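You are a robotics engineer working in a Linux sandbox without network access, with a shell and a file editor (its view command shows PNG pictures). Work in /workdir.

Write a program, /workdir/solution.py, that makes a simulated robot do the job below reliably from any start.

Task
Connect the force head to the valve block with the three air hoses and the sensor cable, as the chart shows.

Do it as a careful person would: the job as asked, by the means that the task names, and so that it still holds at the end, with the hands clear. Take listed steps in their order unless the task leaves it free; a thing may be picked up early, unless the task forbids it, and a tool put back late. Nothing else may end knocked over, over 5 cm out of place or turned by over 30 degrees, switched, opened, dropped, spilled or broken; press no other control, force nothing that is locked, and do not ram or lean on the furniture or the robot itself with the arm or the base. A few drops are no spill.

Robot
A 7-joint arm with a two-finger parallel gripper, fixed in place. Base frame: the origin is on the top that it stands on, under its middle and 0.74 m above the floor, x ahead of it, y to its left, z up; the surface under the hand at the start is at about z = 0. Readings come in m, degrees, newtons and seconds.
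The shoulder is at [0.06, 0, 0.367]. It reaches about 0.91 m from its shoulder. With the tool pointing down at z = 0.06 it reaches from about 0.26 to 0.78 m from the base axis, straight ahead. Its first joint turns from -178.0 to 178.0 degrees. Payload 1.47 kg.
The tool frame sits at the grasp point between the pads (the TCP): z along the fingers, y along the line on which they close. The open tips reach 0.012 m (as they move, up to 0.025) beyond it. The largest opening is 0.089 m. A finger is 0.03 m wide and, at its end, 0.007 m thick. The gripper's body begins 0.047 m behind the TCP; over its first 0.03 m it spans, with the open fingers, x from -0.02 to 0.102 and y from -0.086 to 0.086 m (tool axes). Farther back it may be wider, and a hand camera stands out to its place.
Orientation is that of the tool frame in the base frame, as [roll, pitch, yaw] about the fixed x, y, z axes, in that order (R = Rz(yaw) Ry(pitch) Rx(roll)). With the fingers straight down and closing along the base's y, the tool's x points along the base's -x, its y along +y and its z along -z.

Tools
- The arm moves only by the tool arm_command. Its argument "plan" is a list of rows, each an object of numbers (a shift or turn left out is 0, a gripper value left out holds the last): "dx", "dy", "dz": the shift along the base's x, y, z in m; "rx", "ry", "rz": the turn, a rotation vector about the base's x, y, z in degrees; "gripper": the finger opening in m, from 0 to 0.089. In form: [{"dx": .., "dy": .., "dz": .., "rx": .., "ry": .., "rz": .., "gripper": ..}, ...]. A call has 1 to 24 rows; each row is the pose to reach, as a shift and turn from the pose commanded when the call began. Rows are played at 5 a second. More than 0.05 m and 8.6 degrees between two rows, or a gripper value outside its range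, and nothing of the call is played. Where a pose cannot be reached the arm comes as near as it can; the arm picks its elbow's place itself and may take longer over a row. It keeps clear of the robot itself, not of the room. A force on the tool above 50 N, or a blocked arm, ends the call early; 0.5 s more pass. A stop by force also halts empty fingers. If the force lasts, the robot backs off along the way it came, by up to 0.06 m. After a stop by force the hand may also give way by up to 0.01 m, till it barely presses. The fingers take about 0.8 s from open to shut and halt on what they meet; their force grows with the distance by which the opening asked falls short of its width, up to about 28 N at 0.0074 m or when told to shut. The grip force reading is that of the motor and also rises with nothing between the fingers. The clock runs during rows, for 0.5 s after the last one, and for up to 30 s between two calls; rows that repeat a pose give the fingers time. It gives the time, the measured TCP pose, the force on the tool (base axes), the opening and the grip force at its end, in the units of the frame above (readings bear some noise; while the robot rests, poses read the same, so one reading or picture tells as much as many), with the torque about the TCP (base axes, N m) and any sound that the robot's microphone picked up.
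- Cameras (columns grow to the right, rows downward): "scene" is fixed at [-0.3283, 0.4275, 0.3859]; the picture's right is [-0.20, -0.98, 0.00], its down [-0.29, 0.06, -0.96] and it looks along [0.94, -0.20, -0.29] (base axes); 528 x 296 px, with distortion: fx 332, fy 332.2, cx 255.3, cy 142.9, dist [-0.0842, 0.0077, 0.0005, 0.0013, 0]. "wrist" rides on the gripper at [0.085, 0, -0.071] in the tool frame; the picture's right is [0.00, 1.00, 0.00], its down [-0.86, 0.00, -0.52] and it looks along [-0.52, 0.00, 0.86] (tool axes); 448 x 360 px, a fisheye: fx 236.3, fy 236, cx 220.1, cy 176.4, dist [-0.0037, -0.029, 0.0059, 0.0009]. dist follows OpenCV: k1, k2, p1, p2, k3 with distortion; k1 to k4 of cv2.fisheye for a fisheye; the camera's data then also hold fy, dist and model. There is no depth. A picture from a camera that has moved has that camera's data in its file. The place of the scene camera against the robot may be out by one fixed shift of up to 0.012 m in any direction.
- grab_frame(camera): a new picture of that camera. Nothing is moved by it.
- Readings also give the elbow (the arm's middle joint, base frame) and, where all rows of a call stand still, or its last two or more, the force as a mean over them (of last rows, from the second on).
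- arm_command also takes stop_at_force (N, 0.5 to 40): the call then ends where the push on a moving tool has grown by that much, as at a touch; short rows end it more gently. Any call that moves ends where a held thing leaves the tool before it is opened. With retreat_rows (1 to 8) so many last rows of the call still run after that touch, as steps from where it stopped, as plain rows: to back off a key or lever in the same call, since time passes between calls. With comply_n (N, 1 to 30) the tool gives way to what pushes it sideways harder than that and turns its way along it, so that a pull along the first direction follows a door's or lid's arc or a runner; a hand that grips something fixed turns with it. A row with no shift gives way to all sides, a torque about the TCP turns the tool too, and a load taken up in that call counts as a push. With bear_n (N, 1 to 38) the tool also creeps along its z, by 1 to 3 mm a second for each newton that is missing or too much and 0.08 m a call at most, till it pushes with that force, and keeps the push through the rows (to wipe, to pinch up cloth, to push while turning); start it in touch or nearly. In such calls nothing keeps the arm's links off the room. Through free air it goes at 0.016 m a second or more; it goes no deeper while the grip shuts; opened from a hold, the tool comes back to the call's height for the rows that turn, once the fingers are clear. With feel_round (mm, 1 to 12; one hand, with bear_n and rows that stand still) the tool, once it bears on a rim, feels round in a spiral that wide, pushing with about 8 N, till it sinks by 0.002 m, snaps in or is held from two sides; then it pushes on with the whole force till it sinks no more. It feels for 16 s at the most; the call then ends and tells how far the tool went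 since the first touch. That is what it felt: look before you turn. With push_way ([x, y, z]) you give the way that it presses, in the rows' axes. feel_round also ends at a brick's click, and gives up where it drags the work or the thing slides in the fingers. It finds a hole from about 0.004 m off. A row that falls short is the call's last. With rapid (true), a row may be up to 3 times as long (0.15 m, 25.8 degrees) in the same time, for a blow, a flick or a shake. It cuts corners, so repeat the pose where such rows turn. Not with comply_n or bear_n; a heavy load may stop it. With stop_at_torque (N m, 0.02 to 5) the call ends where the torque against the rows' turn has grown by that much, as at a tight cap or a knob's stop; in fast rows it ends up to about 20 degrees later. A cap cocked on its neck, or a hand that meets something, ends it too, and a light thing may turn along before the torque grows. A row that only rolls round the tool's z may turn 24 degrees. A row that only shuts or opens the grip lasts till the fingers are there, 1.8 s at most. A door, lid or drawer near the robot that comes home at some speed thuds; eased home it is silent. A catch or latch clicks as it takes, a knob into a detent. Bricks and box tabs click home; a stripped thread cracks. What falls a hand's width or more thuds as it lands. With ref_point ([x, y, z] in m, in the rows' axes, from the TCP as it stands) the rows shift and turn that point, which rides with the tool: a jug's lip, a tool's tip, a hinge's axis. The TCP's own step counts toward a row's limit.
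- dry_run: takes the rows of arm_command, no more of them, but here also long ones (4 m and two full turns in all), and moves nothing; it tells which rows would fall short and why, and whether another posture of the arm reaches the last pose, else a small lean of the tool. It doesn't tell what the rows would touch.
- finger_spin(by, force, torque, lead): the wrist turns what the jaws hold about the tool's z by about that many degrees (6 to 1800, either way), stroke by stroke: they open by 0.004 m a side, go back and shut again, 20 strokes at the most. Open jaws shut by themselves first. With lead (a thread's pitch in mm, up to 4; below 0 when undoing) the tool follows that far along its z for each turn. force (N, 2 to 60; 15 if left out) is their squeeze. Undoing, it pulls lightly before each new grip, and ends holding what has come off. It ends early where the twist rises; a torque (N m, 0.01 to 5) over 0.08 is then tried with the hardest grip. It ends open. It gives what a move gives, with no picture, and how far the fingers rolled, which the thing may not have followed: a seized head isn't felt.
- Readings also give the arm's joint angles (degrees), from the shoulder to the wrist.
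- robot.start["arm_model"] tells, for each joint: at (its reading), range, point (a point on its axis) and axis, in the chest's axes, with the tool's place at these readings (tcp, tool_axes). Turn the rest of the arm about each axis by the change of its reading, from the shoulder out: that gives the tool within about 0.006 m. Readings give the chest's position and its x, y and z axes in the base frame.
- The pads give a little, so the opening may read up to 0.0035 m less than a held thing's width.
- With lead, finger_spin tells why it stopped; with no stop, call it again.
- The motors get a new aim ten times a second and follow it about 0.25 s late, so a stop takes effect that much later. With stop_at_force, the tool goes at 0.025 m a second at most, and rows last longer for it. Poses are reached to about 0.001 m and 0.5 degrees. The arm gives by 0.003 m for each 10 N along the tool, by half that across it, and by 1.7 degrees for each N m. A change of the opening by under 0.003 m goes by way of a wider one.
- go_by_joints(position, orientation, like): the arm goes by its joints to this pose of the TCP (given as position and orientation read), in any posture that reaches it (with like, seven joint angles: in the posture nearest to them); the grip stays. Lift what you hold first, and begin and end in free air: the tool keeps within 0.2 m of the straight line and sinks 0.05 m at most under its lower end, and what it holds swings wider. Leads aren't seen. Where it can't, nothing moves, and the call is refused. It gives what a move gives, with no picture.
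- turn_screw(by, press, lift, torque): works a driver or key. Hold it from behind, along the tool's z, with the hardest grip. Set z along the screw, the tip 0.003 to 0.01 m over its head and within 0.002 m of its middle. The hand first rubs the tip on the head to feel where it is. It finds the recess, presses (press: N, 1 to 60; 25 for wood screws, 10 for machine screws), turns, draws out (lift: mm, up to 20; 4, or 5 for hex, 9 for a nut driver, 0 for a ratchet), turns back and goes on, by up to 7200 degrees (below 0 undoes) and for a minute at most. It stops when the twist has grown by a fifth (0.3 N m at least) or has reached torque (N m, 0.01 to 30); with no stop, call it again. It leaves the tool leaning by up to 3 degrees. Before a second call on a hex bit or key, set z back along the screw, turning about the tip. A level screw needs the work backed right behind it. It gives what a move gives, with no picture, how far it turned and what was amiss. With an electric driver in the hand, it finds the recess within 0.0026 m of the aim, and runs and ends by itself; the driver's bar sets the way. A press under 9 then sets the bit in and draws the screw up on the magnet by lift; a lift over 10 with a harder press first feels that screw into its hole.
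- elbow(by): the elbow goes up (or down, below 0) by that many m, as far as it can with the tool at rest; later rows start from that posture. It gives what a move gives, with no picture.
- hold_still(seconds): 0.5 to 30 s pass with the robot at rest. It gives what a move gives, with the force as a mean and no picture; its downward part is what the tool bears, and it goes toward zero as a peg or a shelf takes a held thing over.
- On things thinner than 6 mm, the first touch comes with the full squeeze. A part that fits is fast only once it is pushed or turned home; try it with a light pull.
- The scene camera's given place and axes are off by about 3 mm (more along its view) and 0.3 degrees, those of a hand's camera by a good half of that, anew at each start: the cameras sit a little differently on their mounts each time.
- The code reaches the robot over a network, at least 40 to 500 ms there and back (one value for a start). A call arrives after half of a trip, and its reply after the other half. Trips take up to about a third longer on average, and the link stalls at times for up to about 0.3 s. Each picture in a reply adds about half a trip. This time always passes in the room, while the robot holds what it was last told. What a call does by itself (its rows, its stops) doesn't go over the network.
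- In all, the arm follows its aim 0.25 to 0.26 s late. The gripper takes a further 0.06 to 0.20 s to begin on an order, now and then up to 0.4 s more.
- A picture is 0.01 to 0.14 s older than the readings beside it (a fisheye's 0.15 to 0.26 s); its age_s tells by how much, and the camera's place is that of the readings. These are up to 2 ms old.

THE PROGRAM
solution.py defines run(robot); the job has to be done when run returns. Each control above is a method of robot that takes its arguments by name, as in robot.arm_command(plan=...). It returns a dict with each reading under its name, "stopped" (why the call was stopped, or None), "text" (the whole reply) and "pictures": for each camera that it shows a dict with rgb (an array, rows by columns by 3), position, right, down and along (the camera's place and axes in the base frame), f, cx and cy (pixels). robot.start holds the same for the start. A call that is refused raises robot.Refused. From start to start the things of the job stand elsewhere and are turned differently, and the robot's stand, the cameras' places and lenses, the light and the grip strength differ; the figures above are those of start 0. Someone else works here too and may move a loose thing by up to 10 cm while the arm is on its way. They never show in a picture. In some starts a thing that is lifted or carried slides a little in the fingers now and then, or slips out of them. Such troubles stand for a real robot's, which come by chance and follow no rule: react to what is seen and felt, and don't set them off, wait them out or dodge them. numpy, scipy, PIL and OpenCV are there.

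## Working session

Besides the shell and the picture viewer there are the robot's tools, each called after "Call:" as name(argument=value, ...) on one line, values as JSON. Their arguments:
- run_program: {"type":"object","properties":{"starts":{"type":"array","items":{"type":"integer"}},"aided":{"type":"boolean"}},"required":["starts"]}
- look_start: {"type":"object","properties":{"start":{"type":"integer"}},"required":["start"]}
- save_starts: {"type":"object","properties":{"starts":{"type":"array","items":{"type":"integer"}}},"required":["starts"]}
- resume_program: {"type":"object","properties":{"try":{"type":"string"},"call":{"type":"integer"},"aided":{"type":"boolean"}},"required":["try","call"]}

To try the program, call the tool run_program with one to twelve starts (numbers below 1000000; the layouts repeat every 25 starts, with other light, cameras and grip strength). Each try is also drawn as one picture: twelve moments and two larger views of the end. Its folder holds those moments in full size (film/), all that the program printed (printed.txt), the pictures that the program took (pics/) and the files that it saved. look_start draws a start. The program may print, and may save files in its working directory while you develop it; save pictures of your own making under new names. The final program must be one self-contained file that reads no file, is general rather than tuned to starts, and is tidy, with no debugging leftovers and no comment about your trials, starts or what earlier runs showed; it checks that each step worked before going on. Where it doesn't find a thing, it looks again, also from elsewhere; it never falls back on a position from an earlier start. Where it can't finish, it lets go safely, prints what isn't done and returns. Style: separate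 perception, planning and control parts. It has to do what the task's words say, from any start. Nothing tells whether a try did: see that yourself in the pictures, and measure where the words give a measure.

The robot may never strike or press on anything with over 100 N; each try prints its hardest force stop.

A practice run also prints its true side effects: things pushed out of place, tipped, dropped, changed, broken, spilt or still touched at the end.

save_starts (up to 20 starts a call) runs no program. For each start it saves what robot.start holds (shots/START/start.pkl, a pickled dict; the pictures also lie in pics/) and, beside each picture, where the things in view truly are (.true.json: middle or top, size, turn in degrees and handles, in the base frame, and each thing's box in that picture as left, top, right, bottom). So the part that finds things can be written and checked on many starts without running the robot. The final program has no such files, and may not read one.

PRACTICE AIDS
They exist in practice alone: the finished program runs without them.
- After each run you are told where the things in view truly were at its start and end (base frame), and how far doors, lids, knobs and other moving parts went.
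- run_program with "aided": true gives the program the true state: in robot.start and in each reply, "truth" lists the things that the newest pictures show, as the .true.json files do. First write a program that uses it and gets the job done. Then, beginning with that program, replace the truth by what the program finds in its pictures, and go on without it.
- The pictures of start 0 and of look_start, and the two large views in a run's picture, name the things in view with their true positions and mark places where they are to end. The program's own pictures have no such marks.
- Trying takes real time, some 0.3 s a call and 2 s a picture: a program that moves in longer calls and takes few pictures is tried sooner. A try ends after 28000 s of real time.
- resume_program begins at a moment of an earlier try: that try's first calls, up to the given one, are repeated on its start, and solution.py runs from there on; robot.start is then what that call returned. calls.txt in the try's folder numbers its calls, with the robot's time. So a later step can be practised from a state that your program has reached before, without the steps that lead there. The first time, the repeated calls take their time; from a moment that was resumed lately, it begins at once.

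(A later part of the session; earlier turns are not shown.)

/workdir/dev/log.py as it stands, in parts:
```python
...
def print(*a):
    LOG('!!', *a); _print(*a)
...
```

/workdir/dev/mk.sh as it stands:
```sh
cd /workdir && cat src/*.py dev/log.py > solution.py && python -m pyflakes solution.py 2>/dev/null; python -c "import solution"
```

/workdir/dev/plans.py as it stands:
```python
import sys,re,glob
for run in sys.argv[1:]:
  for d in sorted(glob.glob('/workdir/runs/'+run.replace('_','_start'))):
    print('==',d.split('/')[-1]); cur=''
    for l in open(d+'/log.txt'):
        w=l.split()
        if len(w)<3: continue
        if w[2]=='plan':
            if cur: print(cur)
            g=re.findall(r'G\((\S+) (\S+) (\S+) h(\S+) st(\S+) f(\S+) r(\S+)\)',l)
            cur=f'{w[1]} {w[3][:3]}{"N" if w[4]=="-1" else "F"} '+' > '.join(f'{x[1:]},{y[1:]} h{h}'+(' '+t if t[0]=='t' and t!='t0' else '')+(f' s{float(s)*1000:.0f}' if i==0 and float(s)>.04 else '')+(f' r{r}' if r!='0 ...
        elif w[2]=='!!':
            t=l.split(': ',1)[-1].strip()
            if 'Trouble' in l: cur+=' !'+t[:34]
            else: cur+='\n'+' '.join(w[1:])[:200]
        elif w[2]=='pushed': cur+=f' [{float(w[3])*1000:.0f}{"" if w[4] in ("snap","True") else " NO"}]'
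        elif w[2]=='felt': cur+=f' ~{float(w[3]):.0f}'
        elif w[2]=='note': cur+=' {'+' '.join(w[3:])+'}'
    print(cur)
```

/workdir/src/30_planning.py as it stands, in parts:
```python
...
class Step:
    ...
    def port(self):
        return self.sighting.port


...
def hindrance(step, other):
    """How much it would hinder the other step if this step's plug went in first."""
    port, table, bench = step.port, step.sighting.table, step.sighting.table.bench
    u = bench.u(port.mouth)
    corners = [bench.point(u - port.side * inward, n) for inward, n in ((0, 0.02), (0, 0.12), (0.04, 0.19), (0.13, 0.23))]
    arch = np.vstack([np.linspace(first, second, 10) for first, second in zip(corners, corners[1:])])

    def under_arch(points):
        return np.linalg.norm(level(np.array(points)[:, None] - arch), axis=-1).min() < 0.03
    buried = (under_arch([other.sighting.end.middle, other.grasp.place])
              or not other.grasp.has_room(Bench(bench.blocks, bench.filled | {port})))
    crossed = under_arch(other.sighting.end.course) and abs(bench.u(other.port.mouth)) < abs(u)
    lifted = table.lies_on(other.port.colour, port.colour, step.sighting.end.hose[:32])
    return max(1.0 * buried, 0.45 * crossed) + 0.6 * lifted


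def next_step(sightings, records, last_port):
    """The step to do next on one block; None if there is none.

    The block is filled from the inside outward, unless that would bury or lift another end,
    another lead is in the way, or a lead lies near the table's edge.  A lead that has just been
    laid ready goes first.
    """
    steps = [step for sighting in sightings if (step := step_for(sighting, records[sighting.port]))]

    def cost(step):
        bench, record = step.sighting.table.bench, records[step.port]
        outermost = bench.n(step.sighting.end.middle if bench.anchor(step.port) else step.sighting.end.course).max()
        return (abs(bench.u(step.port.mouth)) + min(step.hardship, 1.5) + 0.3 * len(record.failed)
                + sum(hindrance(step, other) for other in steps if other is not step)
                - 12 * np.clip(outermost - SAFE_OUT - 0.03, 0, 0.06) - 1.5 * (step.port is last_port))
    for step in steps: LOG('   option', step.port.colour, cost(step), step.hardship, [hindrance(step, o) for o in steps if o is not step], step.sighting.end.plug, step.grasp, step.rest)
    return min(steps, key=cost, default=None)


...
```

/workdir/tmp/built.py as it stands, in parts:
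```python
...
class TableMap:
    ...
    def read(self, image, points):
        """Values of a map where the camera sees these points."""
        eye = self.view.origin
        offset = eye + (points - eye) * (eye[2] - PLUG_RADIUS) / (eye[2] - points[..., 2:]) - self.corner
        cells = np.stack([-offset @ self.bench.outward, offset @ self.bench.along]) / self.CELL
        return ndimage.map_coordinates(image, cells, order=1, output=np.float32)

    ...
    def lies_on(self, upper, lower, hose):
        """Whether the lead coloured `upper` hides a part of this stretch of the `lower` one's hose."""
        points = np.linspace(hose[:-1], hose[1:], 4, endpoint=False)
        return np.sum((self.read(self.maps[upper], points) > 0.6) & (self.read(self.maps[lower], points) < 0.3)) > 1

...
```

View /workdir/tmp/m.png

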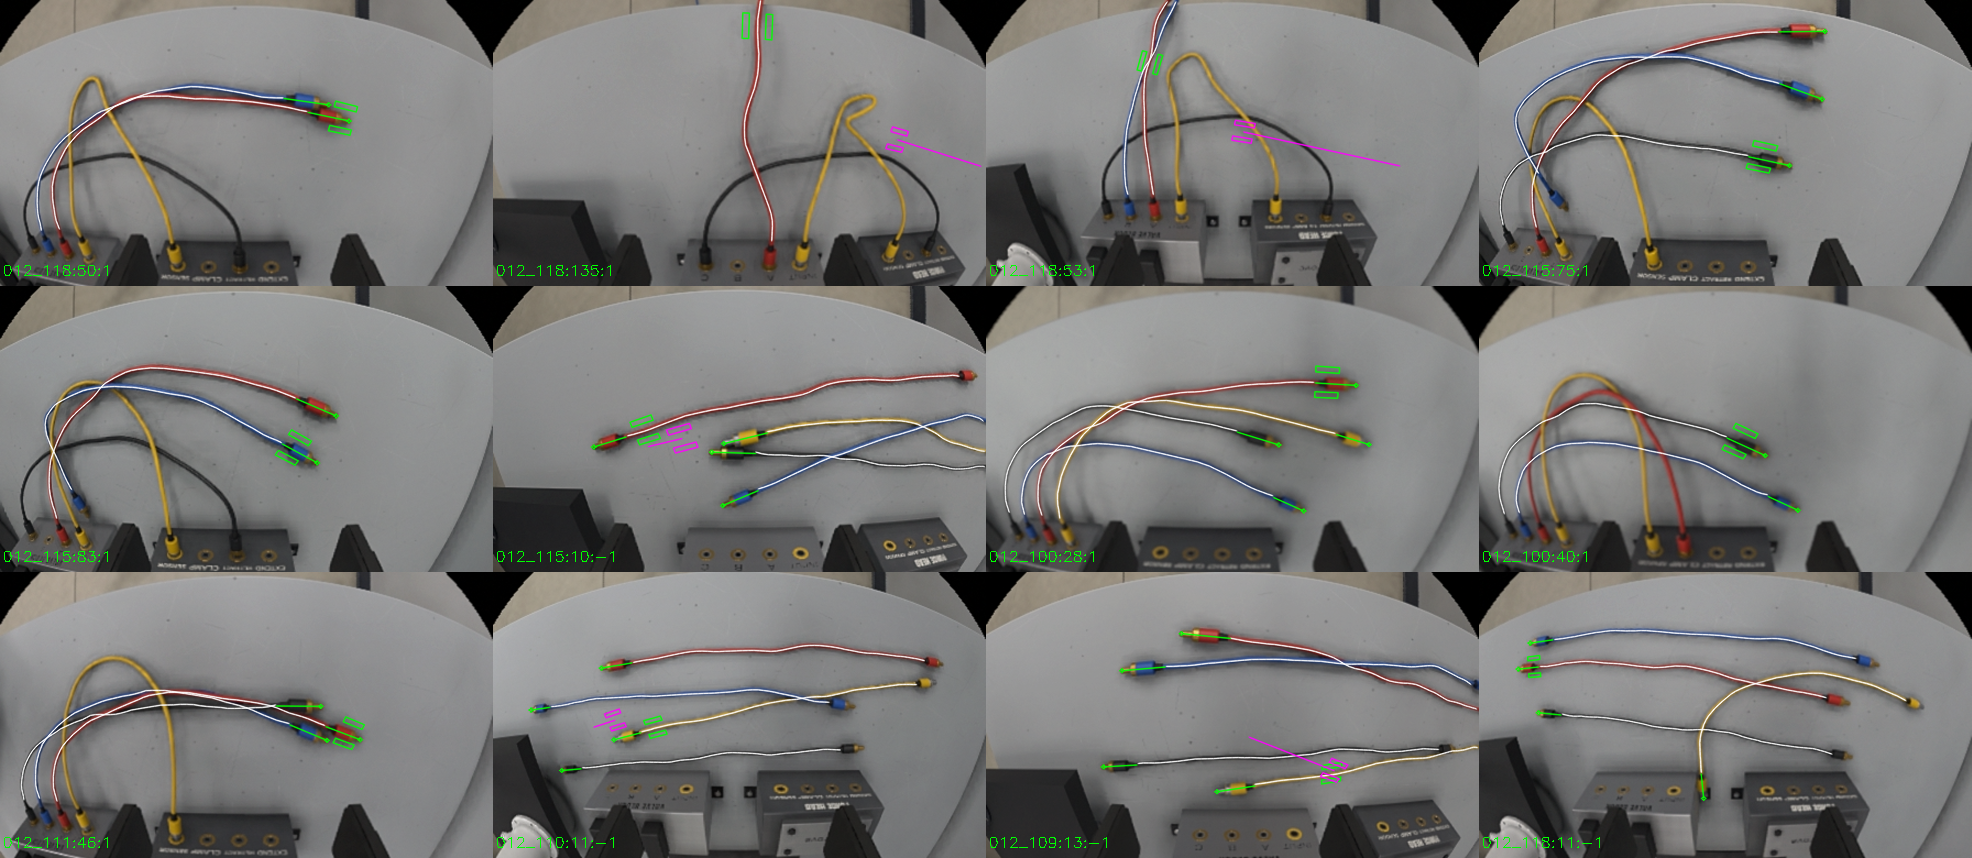

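```bash
cd /workdir; V=1 python dev/t_step.py 4 1.1 012_100:40:1 012_115:10:-1 012_110:11:-1 012_118:11:-1 012_115:75:1
```

```text
   option blue 1.20 0.00 [1.00] P(0.72 0.15 h-28) G(0.657 0.184 t0 h-31 s101 r0) G(0.689 0.204 t0 h-6 s101 r0)
   option black 1.16 0.0 [1.00] P(0.66 0.24 h-25) G(0.659 0.240 t0 h-25 s35 r0) None
012_100:40:1 -> ('black', 'G(0.659 0.240 t0 h-25 s35 r0)', 'None', np.float32(0.0)) 1.5 1.3
   option yellow 2.18 0.51 [0.00 1.60 0.00] P(0.33 0.25 h-165) G(0.335 0.251 t0 h-165 s35 r60) None
   option red 1.19 0.00 [0.45 1.00 0.00] P(0.16 0.25 h-168) G(0.204 0.258 t0 h-165 s77 r0) G(0.250 0.246 t0 h-165 s77 r0)
   option blue 2.61 0.00 [1.00 0.45 1.00] P(0.32 0.16 h-153) G(0.367 0.185 t0 h-153 s77 r0) G(0.266 0.199 t0 h-168 s77 r0)
   option black 1.62 0.36852926 [0.00 0.45 0.60] P(0.32 0.23 h178) G(0.322 0.229 t0 h-182 s35 r30) None
012_115:10:-1 -> ('red', 'G(0.204 0.258 t0 h-165 s77 r0)', 'G(0.250 0.246 t0 h-165 s77 r0)', np.float64(0.0)) 2.3 1.7
   option yellow 0.07 0.00 [0.00 0.00 0.00] P(0.30 0.18 h-168) G(0.350 0.186 t0 h-167 s77 r0) G(0.281 0.201 t0 h-167 s77 r0)
   option red 1.11 3.7210813e-13 [1.00 0.00 0.00] P(0.31 0.29 h-178) G(0.310 0.293 t0 h-178 s35 r0) None
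   option blue 1.61 0.00 [1.00 0.45 0.00] P(0.13 0.24 h179) G(0.192 0.239 t0 h-177 s93 r0) G(0.266 0.237 t0 h-162 s93 r0)
   option black 2.65 0.00 [1.00 1.00 0.45] P(0.16 0.11 h-176) G(0.473 0.141 t0 h-178 s341 r0) G(0.556 0.276 t0 h-193 s341 r0)
012_110:11:-1 -> ('yellow', 'G(0.350 0.186 t0 h-167 s77 r0)', 'G(0.281 0.201 t0 h-167 s77 r0)', np.float64(0.0)) 2.4 1.4
   option yellow 0.67 0.00 [0.60 0.00 0.00] P(0.44 0.08 h-88) G(0.442 0.146 t0 h-90 s93 r0) G(0.478 0.222 t0 h-180 s93 r0)
   option red 0.11 7.1833495e-10 [0.00 0.00 0.00] P(0.15 0.32 h173) G(0.156 0.317 t0 h-187 s35 r0) None
   option blue 0.47 6.053509e-10 [0.00 0.45 0.00] P(0.19 0.36 h173) G(0.195 0.356 t0 h-187 s35 r0) None
   option black 1.70 0.00 [0.60 0.45 0.45] P(0.18 0.23 h170) G(0.227 0.218 t0 h-188 s77 r0) G(0.252 0.208 t0 h-173 s77 r0)
012_118:11:-1 -> ('red', 'G(0.156 0.317 t0 h-187 s35 r0)', 'None', np.float32(0.0)) 3.8 1.3
   option red 2.25 1.55 [0.60 0.60] P(0.72 0.39 h9) G(0.631 0.377 t0 h11 s117 r0) G(0.655 0.295 t0 h-21 s117 r0)
   option blue 1.94 0.51039 [0.45 1.00] P(0.72 0.32 h-14) G(0.715 0.326 t20 h-14 s35 r50) None
   option black 0.61 7.642375e-12 [0.45 0.00] P(0.69 0.24 h-11) G(0.685 0.238 t0 h-11 s35 r0) None
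012_115:75:1 -> ('black', 'G(0.685 0.238 t0 h-11 s35 r0)', 'None', np.float32(0.0)) 2.1 1.0
```

```bash
cd /workdir; python - <<'EOF'
def sub(path, old, new):
    s=open(path).read(); assert s.count(old)==1,(path,old,s.count(old)); open(path,'w').write(s.replace(old,new))
p='src/30_planning.py'
sub(p,'''    lifted = table.lies_on(other.port.colour, port.colour, step.sighting.end.hose[:32])
    return max(1.0 * buried, 0.45 * crossed) + 0.6 * lifted
''','''    lifted = sum(table.lies_on(other.port.colour, port.colour, step.sighting.end.hose[:count]) for count in (18, 32))
    return max(buried * (1.5 if other.rest else 1.0), 0.45 * crossed) * (0.3 if step.rest else 1.0) + 0.6 * lifted
''')
sub(p,'1.5 * (step.port is last_port)','0.5 * (step.port is last_port)')
sub(p,'"""How much it would hinder the other step if this step\'s plug went in first."""','"""How much it would hinder the other step if this one came first."""')
sub(p,'''another lead is in the way, or a lead lies near the table's edge.  A lead that has just been
    laid ready goes first.''','''another lead is in the way, a lead lies near the table's edge or has just been laid ready.''')
EOF
V=1 python dev/t_step.py 4 1.1 012_100:40:1 012_115:10:-1 012_110:11:-1 012_118:11:-1 | cut -c1-150; sh dev/mk.sh
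```

```text
   option blue 0.50 0.00 [0.30] P(0.72 0.15 h-28) G(0.657 0.184 t0 h-31 s101 r0) G(0.689 0.204 t0 h-6 s101 r0)
   option black 1.66 0.0 [1.50] P(0.66 0.24 h-25) G(0.659 0.240 t0 h-25 s35 r0) None
012_100:40:1 -> ('blue', 'G(0.657 0.184 t0 h-31 s101 r0)', 'G(0.689 0.204 t0 h-6 s101 r0)', np.float64(0.0)) 0.9 0.8
   option yellow 2.68 0.51 [0.00 2.10 0.00] P(0.33 0.25 h-165) G(0.335 0.251 t0 h-165 s35 r60) None
   option red 0.33 0.00 [0.14 0.45 0.00] P(0.16 0.25 h-168) G(0.204 0.258 t0 h-165 s77 r0) G(0.250 0.246 t0 h-165 s77 r0)
   option blue 0.89 0.00 [0.30 0.14 0.30] P(0.32 0.16 h-153) G(0.367 0.185 t0 h-153 s77 r0) G(0.266 0.199 t0 h-168 s77 r0)
   option black 2.22 0.36852926 [0.00 0.45 1.20] P(0.32 0.23 h178) G(0.322 0.229 t0 h-182 s35 r30) None
012_115:10:-1 -> ('red', 'G(0.204 0.258 t0 h-165 s77 r0)', 'G(0.250 0.246 t0 h-165 s77 r0)', np.float64(0.0)) 1.5 1.0
   option yellow 0.07 0.00 [0.00 0.00 0.00] P(0.30 0.18 h-168) G(0.350 0.186 t0 h-167 s77 r0) G(0.281 0.201 t0 h-167 s77 r0)
   option red 1.61 3.7210813e-13 [1.50 0.00 0.00] P(0.31 0.29 h-178) G(0.310 0.293 t0 h-178 s35 r0) None
   option blue 0.74 0.00 [0.45 0.14 0.00] P(0.13 0.24 h179) G(0.192 0.239 t0 h-177 s93 r0) G(0.266 0.237 t0 h-162 s93 r0)
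   option black 1.08 0.00 [0.45 0.30 0.14] P(0.16 0.11 h-176) G(0.473 0.141 t0 h-178 s341 r0) G(0.556 0.276 t0 h-193 s341 r0)
012_110:11:-1 -> ('yellow', 'G(0.350 0.186 t0 h-167 s77 r0)', 'G(0.281 0.201 t0 h-167 s77 r0)', np.float64(0.0)) 1.4 0.9
   option yellow 0.67 0.00 [0.60 0.00 0.00] P(0.44 0.08 h-88) G(0.442 0.146 t0 h-90 s93 r0) G(0.478 0.222 t0 h-180 s93 r0)
   option red 0.11 7.1833495e-10 [0.00 0.00 0.00] P(0.15 0.32 h173) G(0.156 0.317 t0 h-187 s35 r0) None
   option blue 0.47 6.053509e-10 [0.00 0.45 0.00] P(0.19 0.36 h173) G(0.195 0.356 t0 h-187 s35 r0) None
   option black 1.07 0.00 [0.60 0.14 0.14] P(0.18 0.23 h170) G(0.227 0.218 t0 h-188 s77 r0) G(0.252 0.208 t0 h-173 s77 r0)
012_118:11:-1 -> ('red', 'G(0.156 0.317 t0 h-187 s35 r0)', 'None', np.float32(0.0)) 2.0 1.2
```

Call:
run_program(starts=[200,208,209,210,211,215,218,223])

```text
start 200: the program ran to its end; ended at 609 s after 283 calls; force stops 1, the hardest at 50 N; side effects: none; picture: runs/017_start200/film.png
truly, at the start (base frame, m): red air hose middle [0.57, 0.325, 0.004]; red coupling middle [0.828, 0.304, 0.007], turned 82.0 degrees; red coupling middle [0.313, 0.345, 0.007], turned 81.0 degrees; blue air hose middle [0.453, 0.208, 0.005]; blue coupling middle [0.705, 0.161, 0.007], turned 84.0 degrees; blue coupling middle [0.206, 0.279, 0.007], turned 75.0 degrees; yellow sensor cable middle [0.565, 0.246, 0.004]; yellow connector middle [0.823, 0.248, 0.007], turned 88.0 degrees; yellow connector middle [0.307, 0.239, 0.008], turned -176.0 degrees; black air hose middle [0.421, 0.212, 0.004]; black coupling middle [0.677, 0.227, 0.007], turned 84.0 degrees; black coupling middle [0.164, 0.195, 0.007], turned 84.0 degrees
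truly, at the end (base frame, m): red air hose middle [0.476, 0.243, 0.033]; red coupling middle [0.589, 0.118, 0.055], turned 177.0 degrees; red coupling middle [0.361, 0.117, 0.055], turned 81.0 degrees; blue air hose middle [0.496, 0.217, 0.036]; blue coupling middle [0.672, 0.118, 0.055], turned 113.0 degrees; blue coupling middle [0.319, 0.117, 0.055], turned 91.0 degrees; yellow sensor cable middle [0.475, 0.249, 0.031]; yellow connector middle [0.547, 0.117, 0.055], turned -180.0 degrees; yellow connector middle [0.403, 0.117, 0.055], turned -180.0 degrees; black air hose middle [0.452, 0.217, 0.032]; black coupling middle [0.63, 0.118, 0.055], turned -176.0 degrees; black coupling middle [0.277, 0.117, 0.055], turned 106.0 degrees
Trouble with the yellow lead's plug on the near block: the fingers caught on something.
Done: all four leads are connected as the chart shows.

start 208: the program ran to its end; ended at 598 s after 295 calls; force stops 0; side effects: none; picture: runs/017_start208/film.png
truly, at the start (base frame, m): red air hose middle [0.365, 0.435, 0.004]; red coupling middle [0.571, 0.59, 0.007], turned 123.0 degrees; red coupling middle [0.159, 0.28, 0.007], turned 123.0 degrees; blue air hose middle [0.399, 0.383, 0.004]; blue coupling middle [0.613, 0.527, 0.008], turned 42.0 degrees; blue coupling middle [0.187, 0.236, 0.007], turned 115.0 degrees; yellow sensor cable middle [0.415, 0.263, 0.003]; yellow connector middle [0.552, 0.481, 0.013], turned 106.0 degrees; yellow connector middle [0.28, 0.043, 0.007], turned 146.0 degrees; black air hose middle [0.45, 0.296, 0.005]; black coupling middle [0.635, 0.476, 0.007], turned 124.0 degrees; black coupling middle [0.267, 0.115, 0.007], turned 140.0 degrees
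truly, at the end (base frame, m): red air hose middle [0.367, 0.286, 0.036]; red coupling middle [0.546, 0.287, 0.054], turned -70.0 degrees; red coupling middle [0.384, 0.126, 0.055], turned 81.0 degrees; blue air hose middle [0.41, 0.293, 0.037]; blue coupling middle [0.605, 0.346, 0.055], turned -119.0 degrees; blue coupling middle [0.355, 0.097, 0.055], turned 83.0 degrees; yellow sensor cable middle [0.415, 0.313, 0.033]; yellow connector middle [0.516, 0.258, 0.055], turned -6.0 degrees; yellow connector middle [0.414, 0.156, 0.055], turned -25.0 degrees; black air hose middle [0.324, 0.273, 0.019]; black coupling middle [0.485, 0.324, 0.009], turned -163.0 degrees; black coupling middle [0.325, 0.067, 0.055], turned 116.0 degrees
Not done: the black lead's plug on the far block

start 209: the program ran to its end; ended at 643 s after 327 calls; force stops 1, the hardest at 50 N; side effects: none; picture: runs/017_start209/film.png
truly, at the start (base frame, m): red air hose middle [0.544, 0.314, 0.004]; red coupling middle [0.801, 0.295, 0.007], turned 82.0 degrees; red coupling middle [0.288, 0.346, 0.007], turned 76.0 degrees; blue air hose middle [0.474, 0.328, 0.005]; blue coupling middle [0.731, 0.339, 0.007], turned 81.0 degrees; blue coupling middle [0.216, 0.312, 0.007], turned 82.0 degrees; yellow sensor cable middle [0.577, 0.189, 0.003]; yellow connector middle [0.831, 0.233, 0.007], turned 98.0 degrees; yellow connector middle [0.323, 0.146, 0.007], turned 98.0 degrees; black air hose middle [0.419, 0.2, 0.004]; black coupling middle [0.677, 0.217, 0.007], turned 89.0 degrees; black coupling middle [0.162, 0.183, 0.007], turned 89.0 degrees
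truly, at the end (base frame, m): red air hose middle [0.475, 0.244, 0.037]; red coupling middle [0.588, 0.118, 0.055], turned 18.0 degrees; red coupling middle [0.361, 0.118, 0.055], turned 50.0 degrees; blue air hose middle [0.495, 0.218, 0.039]; blue coupling middle [0.672, 0.118, 0.055], turned -171.0 degrees; blue coupling middle [0.319, 0.117, 0.055], turned 101.0 degrees; yellow sensor cable middle [0.479, 0.248, 0.026]; yellow connector middle [0.547, 0.117, 0.055], turned -180.0 degrees; yellow connector middle [0.403, 0.117, 0.055], turned -9.0 degrees; black air hose middle [0.457, 0.213, 0.035]; black coupling middle [0.63, 0.117, 0.055], turned 2.0 degrees; black coupling middle [0.277, 0.117, 0.054], turned -20.0 degrees
Trouble with the red lead's plug on the far block: a move was stopped: stopped in row 9: the held thing left the tool; the commanded pose is now the measured one.
Trouble with the red lead's plug on the far block: a move was stopped: stopped in row 8: the held thing left the tool; the commanded pose is now the measured one.
Done: all four leads are connected as the chart shows.

start 210: the program ran to its end; ended at 1033 s after 479 calls; force stops 1, the hardest at 50 N; side effects: none; picture: runs/017_start210/film.png
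truly, at the start (base frame, m): red air hose middle [0.557, 0.308, 0.004]; red coupling middle [0.815, 0.325, 0.007], turned 90.0 degrees; red coupling middle [0.3, 0.292, 0.007], turned 89.0 degrees; blue air hose middle [0.382, 0.239, 0.004]; blue coupling middle [0.639, 0.228, 0.008], turned 174.0 degrees; blue coupling middle [0.124, 0.239, 0.007], turned 85.0 degrees; yellow sensor cable middle [0.552, 0.228, 0.003]; yellow connector middle [0.804, 0.284, 0.007], turned 97.0 degrees; yellow connector middle [0.3, 0.174, 0.007], turned 95.0 degrees; black air hose middle [0.415, 0.131, 0.004]; black coupling middle [0.672, 0.152, 0.007], turned 90.0 degrees; black coupling middle [0.157, 0.11, 0.007], turned 90.0 degrees
truly, at the end (base frame, m): red air hose middle [0.475, 0.243, 0.034]; red coupling middle [0.589, 0.118, 0.055], turned -179.0 degrees; red coupling middle [0.361, 0.118, 0.055], turned -159.0 degrees; blue air hose middle [0.497, 0.217, 0.036]; blue coupling middle [0.672, 0.117, 0.055], turned -149.0 degrees; blue coupling middle [0.32, 0.117, 0.055], turned 97.0 degrees; yellow sensor cable middle [0.466, 0.247, 0.027]; yellow connector middle [0.547, 0.117, 0.055], turned 180.0 degrees; yellow connector middle [0.403, 0.117, 0.055], turned 85.0 degrees; black air hose middle [0.45, 0.215, 0.031]; black coupling middle [0.63, 0.118, 0.055], turned -14.0 degrees; black coupling middle [0.277, 0.118, 0.055], turned 1.0 degrees
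Trouble with the black lead's plug on the near block: the hose caught or slipped.
Trouble with the black lead's plug on the near block: it cannot be taken where it was seen.
Trouble with the black lead's plug on the near block: it cannot be taken where it was seen.
Trouble with the black lead's plug on the near block: the fingers came down on something.
Trouble with the black lead's plug on the near block: it cannot be taken where it was seen.
Trouble with the black lead's plug on the far block: the fingers came down on something.
Trouble with the red lead's plug on the far block: the plug did not go into its socket.
Trouble while looking: the arm fell short of a pose.
Done: all four leads are connected as the chart shows.

start 211: the program ran to its end; ended at 936 s after 436 calls; force stops 1, the hardest at 50 N; side effects: none; picture: runs/017_start211/film.png
truly, at the start (base frame, m): red air hose middle [0.457, 0.361, 0.005]; red coupling middle [0.626, 0.556, 0.007], turned 132.0 degrees; red coupling middle [0.277, 0.178, 0.007], turned -21.0 degrees; blue air hose middle [0.42, 0.363, 0.004]; blue coupling middle [0.639, 0.499, 0.007], turned 121.0 degrees; blue coupling middle [0.207, 0.219, 0.007], turned 127.0 degrees; yellow sensor cable middle [0.546, 0.305, 0.003]; yellow connector middle [0.729, 0.488, 0.007], turned 133.0 degrees; yellow connector middle [0.364, 0.124, 0.007], turned 133.0 degrees; black air hose middle [0.41, 0.266, 0.006]; black coupling middle [0.54, 0.487, 0.009], turned -115.0 degrees; black coupling middle [0.256, 0.059, 0.007], turned 137.0 degrees
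truly, at the end (base frame, m): red air hose middle [0.378, 0.298, 0.032]; red coupling middle [0.546, 0.287, 0.055], turned -134.0 degrees; red coupling middle [0.385, 0.126, 0.055], turned -136.0 degrees; blue air hose middle [0.409, 0.292, 0.036]; blue coupling middle [0.605, 0.346, 0.055], turned -128.0 degrees; blue coupling middle [0.355, 0.097, 0.055], turned 101.0 degrees; yellow sensor cable middle [0.383, 0.304, 0.024]; yellow connector middle [0.516, 0.257, 0.055], turned -115.0 degrees; yellow connector middle [0.414, 0.156, 0.055], turned 151.0 degrees; black air hose middle [0.379, 0.264, 0.038]; black coupling middle [0.575, 0.317, 0.055], turned -134.0 degrees; black coupling middle [0.325, 0.067, 0.055], turned -137.0 degrees
Trouble with the yellow lead's plug on the near block: the plug did not go into its socket.
Trouble with the red lead's plug on the near block: the fingers came down on something.
Done: all four leads are connected as the chart shows.

start 215: the program ran to its end; ended at 417 s after 214 calls; force stops 0; side effects: none; picture: runs/017_start215/film.png
truly, at the start (base frame, m): red air hose middle [0.404, 0.309, 0.004]; red coupling middle [0.654, 0.37, 0.007], turned 102.0 degrees; red coupling middle [0.153, 0.248, 0.007], turned 101.0 degrees; blue air hose middle [0.556, 0.263, 0.007]; blue coupling middle [0.806, 0.311, 0.007], turned 79.0 degrees; blue coupling middle [0.32, 0.162, 0.008], turned -151.0 degrees; yellow sensor cable middle [0.58, 0.265, 0.003]; yellow connector middle [0.836, 0.251, 0.007], turned 87.0 degrees; yellow connector middle [0.325, 0.248, 0.007], turned 103.0 degrees; black air hose middle [0.567, 0.219, 0.004]; black coupling middle [0.825, 0.223, 0.007], turned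 88.0 degrees; black coupling middle [0.31, 0.23, 0.007], turned 80.0 degrees
truly, at the end (base frame, m): red air hose middle [0.515, 0.288, 0.016]; red coupling middle [0.737, 0.412, 0.007], turned -43.0 degrees; red coupling middle [0.361, 0.117, 0.055], turned 85.0 degrees; blue air hose middle [0.432, 0.257, 0.006]; blue coupling middle [0.684, 0.301, 0.007], turned 96.0 degrees; blue coupling middle [0.188, 0.177, 0.007], turned -67.0 degrees; yellow sensor cable middle [0.553, 0.258, 0.016]; yellow connector middle [0.794, 0.259, 0.008], turned -99.0 degrees; yellow connector middle [0.403, 0.117, 0.055], turned 133.0 degrees; black air hose middle [0.319, 0.288, 0.026]; black coupling middle [0.482, 0.239, 0.01], turned 42.0 degrees; black coupling middle [0.276, 0.121, 0.055], turned 1.0 degrees
Trouble with the blue lead's plug on the near block: the fingers came down on something.
Trouble with the yellow lead's plug on the near block: the fingers came down on something.
Trouble with the black lead's plug on the near block: the fingers came down on something.
Trouble with the blue lead's plug on the near block: the fingers caught on something.
Trouble with the blue lead's plug on the near block: the hose caught or slipped.
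Trouble while looking: the arm fell short of a pose.
Trouble with the blue lead's plug on the near block: the hose caught or slipped.
Trouble while looking: the arm fell short of a pose.
Trouble with the blue lead's plug on the near block: the hose caught or slipped.
Trouble while looking: the arm fell short of a pose.
Not done: the blue lead's plug on the near block; the yellow lead's plug on the far block; the red lead's plug on the far block; the blue lead's plug on the far block; the black lead's plug on the far block

start 218: the program ran to its end; ended at 579 s after 284 calls; force stops 1, the hardest at 50 N; side effects: none; picture: runs/017_start218/film.png
truly, at the start (base frame, m): red air hose middle [0.4, 0.282, 0.005]; red coupling middle [0.654, 0.24, 0.008], turned 171.0 degrees; red coupling middle [0.144, 0.318, 0.007], turned 77.0 degrees; blue air hose middle [0.441, 0.333, 0.004]; blue coupling middle [0.698, 0.308, 0.007], turned 81.0 degrees; blue coupling middle [0.184, 0.357, 0.007], turned 80.0 degrees; yellow sensor cable middle [0.581, 0.238, 0.006]; yellow connector middle [0.821, 0.251, 0.007], turned 81.0 degrees; black air hose middle [0.427, 0.185, 0.004]; black coupling middle [0.681, 0.143, 0.007], turned 73.0 degrees; black coupling middle [0.172, 0.229, 0.007], turned 74.0 degrees
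truly, at the end (base frame, m): red air hose middle [0.474, 0.242, 0.03]; red coupling middle [0.589, 0.118, 0.055], turned -165.0 degrees; red coupling middle [0.361, 0.117, 0.055], turned 87.0 degrees; blue air hose middle [0.496, 0.219, 0.044]; blue coupling middle [0.673, 0.117, 0.055], turned 126.0 degrees; blue coupling middle [0.319, 0.117, 0.055], turned 112.0 degrees; yellow sensor cable middle [0.483, 0.248, 0.028]; yellow connector middle [0.547, 0.118, 0.055], turned 170.0 degrees; yellow connector middle [0.403, 0.118, 0.055], turned -42.0 degrees; black air hose middle [0.455, 0.217, 0.031]; black coupling middle [0.63, 0.118, 0.055], turned 25.0 degrees; black coupling middle [0.278, 0.117, 0.055], turned 110.0 degrees
Trouble with the yellow lead's plug on the near block: the fingers came down on something.
Done: all four leads are connected as the chart shows.

start 223: the program ran to its end; ended at 580 s after 293 calls; force stops 1, the hardest at 50 N; side effects: none; picture: runs/017_start223/film.png
truly, at the start (base frame, m): red air hose middle [0.403, 0.367, 0.004]; red coupling middle [0.661, 0.365, 0.007], turned 86.0 degrees; red coupling middle [0.145, 0.368, 0.007], turned 85.0 degrees; blue air hose middle [0.547, 0.218, 0.004]; blue coupling middle [0.798, 0.169, 0.007], turned 83.0 degrees; blue coupling middle [0.303, 0.299, 0.007], turned 63.0 degrees; yellow sensor cable middle [0.47, 0.204, 0.003]; yellow connector middle [0.217, 0.255, 0.007], turned 78.0 degrees; black air hose middle [0.581, 0.274, 0.005]; black coupling middle [0.83, 0.301, 0.007], turned 76.0 degrees; black coupling middle [0.368, 0.147, 0.008], turned -132.0 degrees
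truly, at the end (base frame, m): red air hose middle [0.489, 0.243, 0.036]; red coupling middle [0.589, 0.118, 0.055], turned -55.0 degrees; red coupling middle [0.361, 0.117, 0.055], turned 61.0 degrees; blue air hose middle [0.489, 0.218, 0.037]; blue coupling middle [0.672, 0.117, 0.055], turned 2.0 degrees; blue coupling middle [0.319, 0.117, 0.055], turned -1.0 degrees; yellow sensor cable middle [0.485, 0.24, 0.028]; yellow connector middle [0.547, 0.117, 0.055], turned 180.0 degrees; yellow connector middle [0.403, 0.117, 0.055], turned 43.0 degrees; black air hose middle [0.452, 0.216, 0.037]; black coupling middle [0.63, 0.118, 0.055], turned 2.0 degrees; black coupling middle [0.277, 0.117, 0.055], turned 0.0 degrees
Trouble with the blue lead's plug on the near block: a move was stopped: stopped in row 8: the held thing left the tool; the commanded pose is now the measured one.
Trouble with the black lead's plug on the near block: a move was stopped: stopped in row 8: the held thing left the tool; the commanded pose is now the measured one.
Done: all four leads are connected as the chart shows.
```

```bash
cd /workdir; python dev/plans.py '017_*' | cut -c1-150; cat > dev/stops.py <<'EOF'
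import sys,glob,re
for d in sorted(glob.glob('/workdir/runs/'+sys.argv[1].replace('_','_start'))):
    B=open(d+'/replies.txt').read().split('--- ')
    for i,b in enumerate(B):
        if 'passed its limit' in b or 'fell short' in b or 'blocked' in b:
            L=b.split('\n'); g=lambda k:next((l for l in L if l.startswith(k)),'')
            print(d[-3:],L[0],'|',g('time'),g('position'),g('orient'),'|',[l[:170] for l in L if 'limit' in l or 'short' in l or 'blocked' in l])
EOF
python dev/stops.py '017_*' | cut -c1-400
```

```text
== 017_start200
v10 redN .325,.343 h-186 ~11 [14]
v14 yelN .318,.238 h-177 r60 !the fingers caught on something.
v16 blaN .218,.191 h-180 s77 > .267,.202 h-180
v18 yelN .464,.243 h-175 s181 > .502,.245 h-190
v20 yelN .357,.230 h-169 r40 ~11 [15]
v24 bluN .238,.278 h-193 ~10 [14]
v28 blaN .223,.203 h-183 ~7 [12]
v32 yelF .712,.281 h-9 s125 > .693,.270 h-27
v34 yelF .774,.229 h-29 t20 ~12 [16]
v38 bluF .655,.184 h-31 s101 > .654,.271 h-9
v40 redF .717,.347 h-6 t14 ~2 ~2 ~9 [15] ~2 ~9 [15]
v44 blaF .666,.236 h-19 ~-1 ~-1 ~6 [7 NO] {reseat 0.0061 snap}
v50 bluF .718,.265 h-9 t7 ~11 [15]
v55 !! Done: all four leads are connected as the chart shows.
== 017_start208
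v10 blaN .275,.121 h-134 ~10 [14]
v14 yelN .388,.223 h-118 s237 > .412,.359 h-133
v16 yelN .316,.176 h-130 ~11 [17]
v20 redN .168,.284 h-144 ~11 [17]
v24 bluN .196,.240 h-147 r-8 ~11 [17]
v28 redF .507,.547 h45 t7 ~11 [15]
v32 yelF .503,.422 h24 s133 > .484,.481 h16
v34 yelF .514,.510 h-120 s77 > .570,.455 h-169
v36 yelF .609,.461 h16 t7 ~10 [16]
v41 bluF .481,.472 h24 ~11 [15]
v50 blaF .356,.365 h4 s157 > .389,.373 h27
v53 blaF .385,.379 h10 s157 > .389,.373 h27
v74 !! Not done: the black lead's plug on the far block
== 017_start209
v10 yelN .461,.167 h-167 s165 > .464,.171 h-197
v12 yelN .335,.184 h-182 r60 ~9 [14]
v16 blaN .438,.175 h-146 s261 > .473,.250 h-161
v18 blaN .431,.176 h-133 s189 > .464,.200 h-148
v21 blaN .314,.228 h-194 ~1 ~13 [16]
v25 bluN .225,.312 h-181 ~12 [16]
v29 redN .314,.342 h-189 ~2 ~11 [16]
v33 yelF .790,.246 h-13 t20 ~11 [21] ~15 [23]
v37 blaF .663,.297 h-1 ~9 [14]
v41 redF .730,.324 h-8 t14 !a move was stopped: stopped in row
v44 bluF .679,.351 h13 t14 r40 ~12 [17]
v48 redF .677,.326 h-12 s77 > .687,.276 h-30
v50 redF .723,.255 h-31 t7 !a move was stopped: stopped in row
v53 redF .687,.260 h-30 s77 > .716,.265 h-12
v55 redF .757,.255 h-14 t14 ~11 [19] ~4 [18] ~4 [6 NO] ~14 [22] ~16 [21 NO] {reseat 0.0029 snap}
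v62 !! Done: all four leads are connected as the chart shows.
== 017_start210
v11 yelN .350,.185 h-170 s77 > .265,.201 h-170
v14 yelN .205,.186 h-157 ~13 [15]
v19 redN .310,.294 h-173 ~11 [15]
v24 bluN .192,.239 h-175 s93 > .282,.236 h-175
v27 bluN .224,.232 h-176 ~11 [15]
v32 blaN .472,.141 h-176 s341 > .555,.186 h-191
v34 blaN .460,.178 h-173 s245 > .492,.248 h-188
v36 blaN .476,.248 h-174 s229 > .448,.314 h-189
v38 blaN .386,.206 h-127 s93 > .515,.235 h-157 !the hose caught or slipped.
v42 blaN .569,.298 h-209 r40 !it cannot be taken where it was se
v44 blaN .540,.308 h-207 r20 !it cannot be taken where it was se
v46 blaN .723,.234 h-208 s197 > .729,.213 h-193 !the fingers came down on something
v48 blaN .560,.301 h-208 r30 !it cannot be taken where it was se
v50 blaF .734,.229 h-24 t7 !the fingers came down on something
v52 redF .710,.344 h-7 t14 ~1 ~1 ~1 ~2 ~1 ~1 ~1 ~1 ~1 ~1 ~1 ~1 ~1 ~1 ~1 ~1 ~1 ~2 ~1 !the plug did not go into its socke
v56 yelF .712,.271 h-9 t14 r30 ~10 [14]
v60 redF .668,.349 h-4 s77 > .684,.310 h-21
v62 redF .723,.296 h-22 t14 ~2 ~1 ~10 [16]
v66 blaF .657,.255 h-18 s117 > .634,.236 h-18
v68 blaF .711,.210 h-22 ~-1 ~-2 ~6 [7 NO] {reseat 0.0069 snap}
v74 bluF .687,.269 h-20 ~10 [15]
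v80 blaN .465,.279 h-172 s261 > .450,.268 h-171
v82 blaN .315,.205 h-139 s109 > .293,.268 h-177
v84 blaN .224,.265 h-178 ~5 [9 NO] {reseat 0.0050 None} {reseat 0.0049 None} !the arm fell short of a pose. {reseat 0.0028 snap}
v92 !! Done: all four leads are connected as the chart shows.
== 017_start211
v10 blaN .348,.178 h-130 s173 > .368,.227 h-145
v12 yelN .453,.211 h-125 s149 > .339,.289 h-125
v14 yelN .303,.180 h-101 r50 ~2 ~0 ~2 ~1 ~2 ~1 ~2 ~1 ~3 ~0 ~3 ~0 ~3 ~-0 ~3 ~-0 ~3 ~-0 ~3 !the plug did not go into its socke
v18 yelN .306,.224 h-99 r40 ~6 [6 NO] ~6 [6 NO] ~7 [7 NO] ~6 [6 NO] ~6 [7 NO] ~6 [6 NO] ~7 [6 NO] ~5 [5 NO] ~7 [7 NO]
v25 yelN .367,.198 h-89 s85 > .363,.237 h-134
v27 yelN .329,.202 h-130 ~12 [20]
v31 redN .366,.305 h-152 s133 > .410,.250 h-152 !the fingers came down on something
v33 redN .344,.295 h-151 s109 > .325,.218 h-151
v35 redN .247,.176 h-142 ~11 [20]
v39 bluN .210,.234 h-146 r10 ~12 [20]
v43 blaN .264,.237 h-164 ~1 ~0 ~-0 ~8 [20 NO] {reseat 0.0043 snap}
v50 yelF .679,.457 h18 t20 ~13 [22]
v54 redF .556,.495 h25 ~13 [23] ~18 [23]
v58 blaF .432,.411 h43 s101 > .463,.387 h10
v61 blaF .530,.424 h26 ~12 [16 NO] {reseat 0.0065 snap}
v67 bluF .475,.402 h-129 s77 > .523,.423 h-159
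v70 bluF .560,.439 h22 ~12 [19]
v75 !! Done: all four leads are connected as the chart shows.
== 017_start215
v10 redN .204,.259 h-166 s77 > .250,.246 h-166
v12 redN .209,.237 h-167 ~12 [15]
v16 bluN .395,.200 h-138 s109 > .309,.181 h-183 !the fingers came down on something
v18 yelN .335,.251 h-164 r60 !the fingers came down on something
v20 blaN .321,.231 h-180 r30 !the fingers came down on something
v22 bluN .495,.250 h-161 s221 > .436,.258 h-176
v25 bluN .270,.196 h-159 !the fingers caught on something.
v27 blaN .434,.227 h-185 s149 > .548,.201 h-185
v29 blaN .436,.209 h-184 ~9 [13]
v33 yelN .334,.253 h-163 r30 ~11 [16]
v37 bluN .318,.217 h-152 s77 > .296,.253 h-167 !the hose caught or slipped. !the arm fell short of a pose.
v39 bluN .299,.216 h-158 s85 > .289,.254 h-173 !the hose caught or slipped. !the arm fell short of a pose.
v41 bluN .276,.222 h-152 s101 > .274,.250 h-167 !the hose caught or slipped. !the arm fell short of a pose.
v42 !! Not done: the blue lead's plug on the near block; the yellow lead's plug on the far block; the red lead's plug on the far block; the blue lead'
== 017_start218
v11 redN .155,.317 h-187 ~12 [14]
v16 bluN .195,.357 h-186 ~11 [14]
v21 yelN .442,.148 h-91 s93 > .491,.238 h-166 !the fingers came down on something
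v24 blaN .226,.219 h-189 s77 > .266,.212 h-189
v27 blaN .226,.220 h-190 ~8 [12]
v32 yelN .454,.171 h-102 s117 > .481,.245 h-132
v34 yelN .418,.175 h-105 ~10 [16]
v38 blaF .568,.184 h-24 s157 > .599,.203 h-3
v40 redF .723,.264 h-22 t20 r50 ~14 [20]
v44 yelF .715,.286 h2 s117 > .700,.254 h-33
v46 yelF .770,.209 h-34 t20 ~10 [17]
v50 blaF .703,.200 h-9 ~-1 ~-1 ~6 [8 NO] {reseat 0.0055 snap}
v56 bluF .680,.328 h-9 ~11 [15]
v61 !! Done: all four leads are connected as the chart shows.
== 017_start223
v10 blaN .408,.183 h-133 s77 > .265,.200 h-163
v12 redN .156,.367 h-182 ~10 [14]
v16 yelN .227,.252 h-189 ~11 [15]
v20 bluN .313,.295 h-200 !a move was stopped: stopped in row
v23 blaN .225,.185 h-167 !a move was stopped: stopped in row
v26 blaN .263,.195 h-165 s77 > .297,.203 h-180
v28 blaN .256,.200 h-178 ~8 [13]
v32 bluN .348,.287 h-197 s77 > .341,.273 h-167
v34 bluN .298,.262 h-172 ~11 [15]
v38 yelF .669,.184 h-29 s109 > .705,.244 h-36
v40 yelF .775,.202 h-27 t14 ~12 [16]
v44 redF .732,.390 h20 t20 r-8 ~10 [15]
v48 blaF .673,.291 h-6 ~7 [7 NO] {reseat 0.0078 snap}
v54 bluF .676,.239 h-28 ~2 ~12 [16]
v59 !! Done: all four leads are connected as the chart shows.
200 0.632 0.101 0.160 h-90 None {} | time_s: 549.7 position: [0.6227, 0.1237, 0.09] orientation: [178.3, -4.9, 94.9] | ['stopped in row 3: the force on the tool passed its limit at 50 N (the readings are from after the stop); the commanded pose is now the measured one']
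209 0.588 0.099 0.160 h-90 None {} | time_s: 635.1 position: [0.583, 0.1236, 0.0898] orientation: [177.9, -5.3, 94.4] | ['stopped in row 3: the force on the tool passed its limit at 50 N (the readings are from after the stop); the commanded pose is now the measured one']
210 0.631 0.103 0.073 h-90 0.024 {} | time_s: 815.1 position: [0.6278, 0.126, 0.0768] orientation: [177.6, -7.7, 95.2] | ['stopped in row 1: the force on the tool passed its limit at 50 N (the readings are from after the stop); the commanded pose is now the measured one']
211 0.586 0.307 0.160 h-45 None {} | time_s: 841.1 position: [0.5719, 0.3177, 0.1004] orientation: [-179.8, -0.6, 135.5] | ['stopped in row 4: the force on the tool passed its limit at 50 N (the readings are from after the stop); the commanded pose is now the measured one']
218 0.632 0.101 0.160 h-90 None {} | time_s: 523.0 position: [0.6234, 0.1234, 0.0983] orientation: [178.7, -5.6, 95.3] | ['stopped in row 4: the force on the tool passed its limit at 50 N (the readings are from after the stop); the commanded pose is now the measured one']
223 0.632 0.103 0.160 h-90 None {} | time_s: 521.0 position: [0.6235, 0.1214, 0.1034] orientation: [178.8, -4.5, 93.1] | ['stopped in row 4: the force on the tool passed its limit at 50 N (the readings are from after the stop); the commanded pose is now the measured one']
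```

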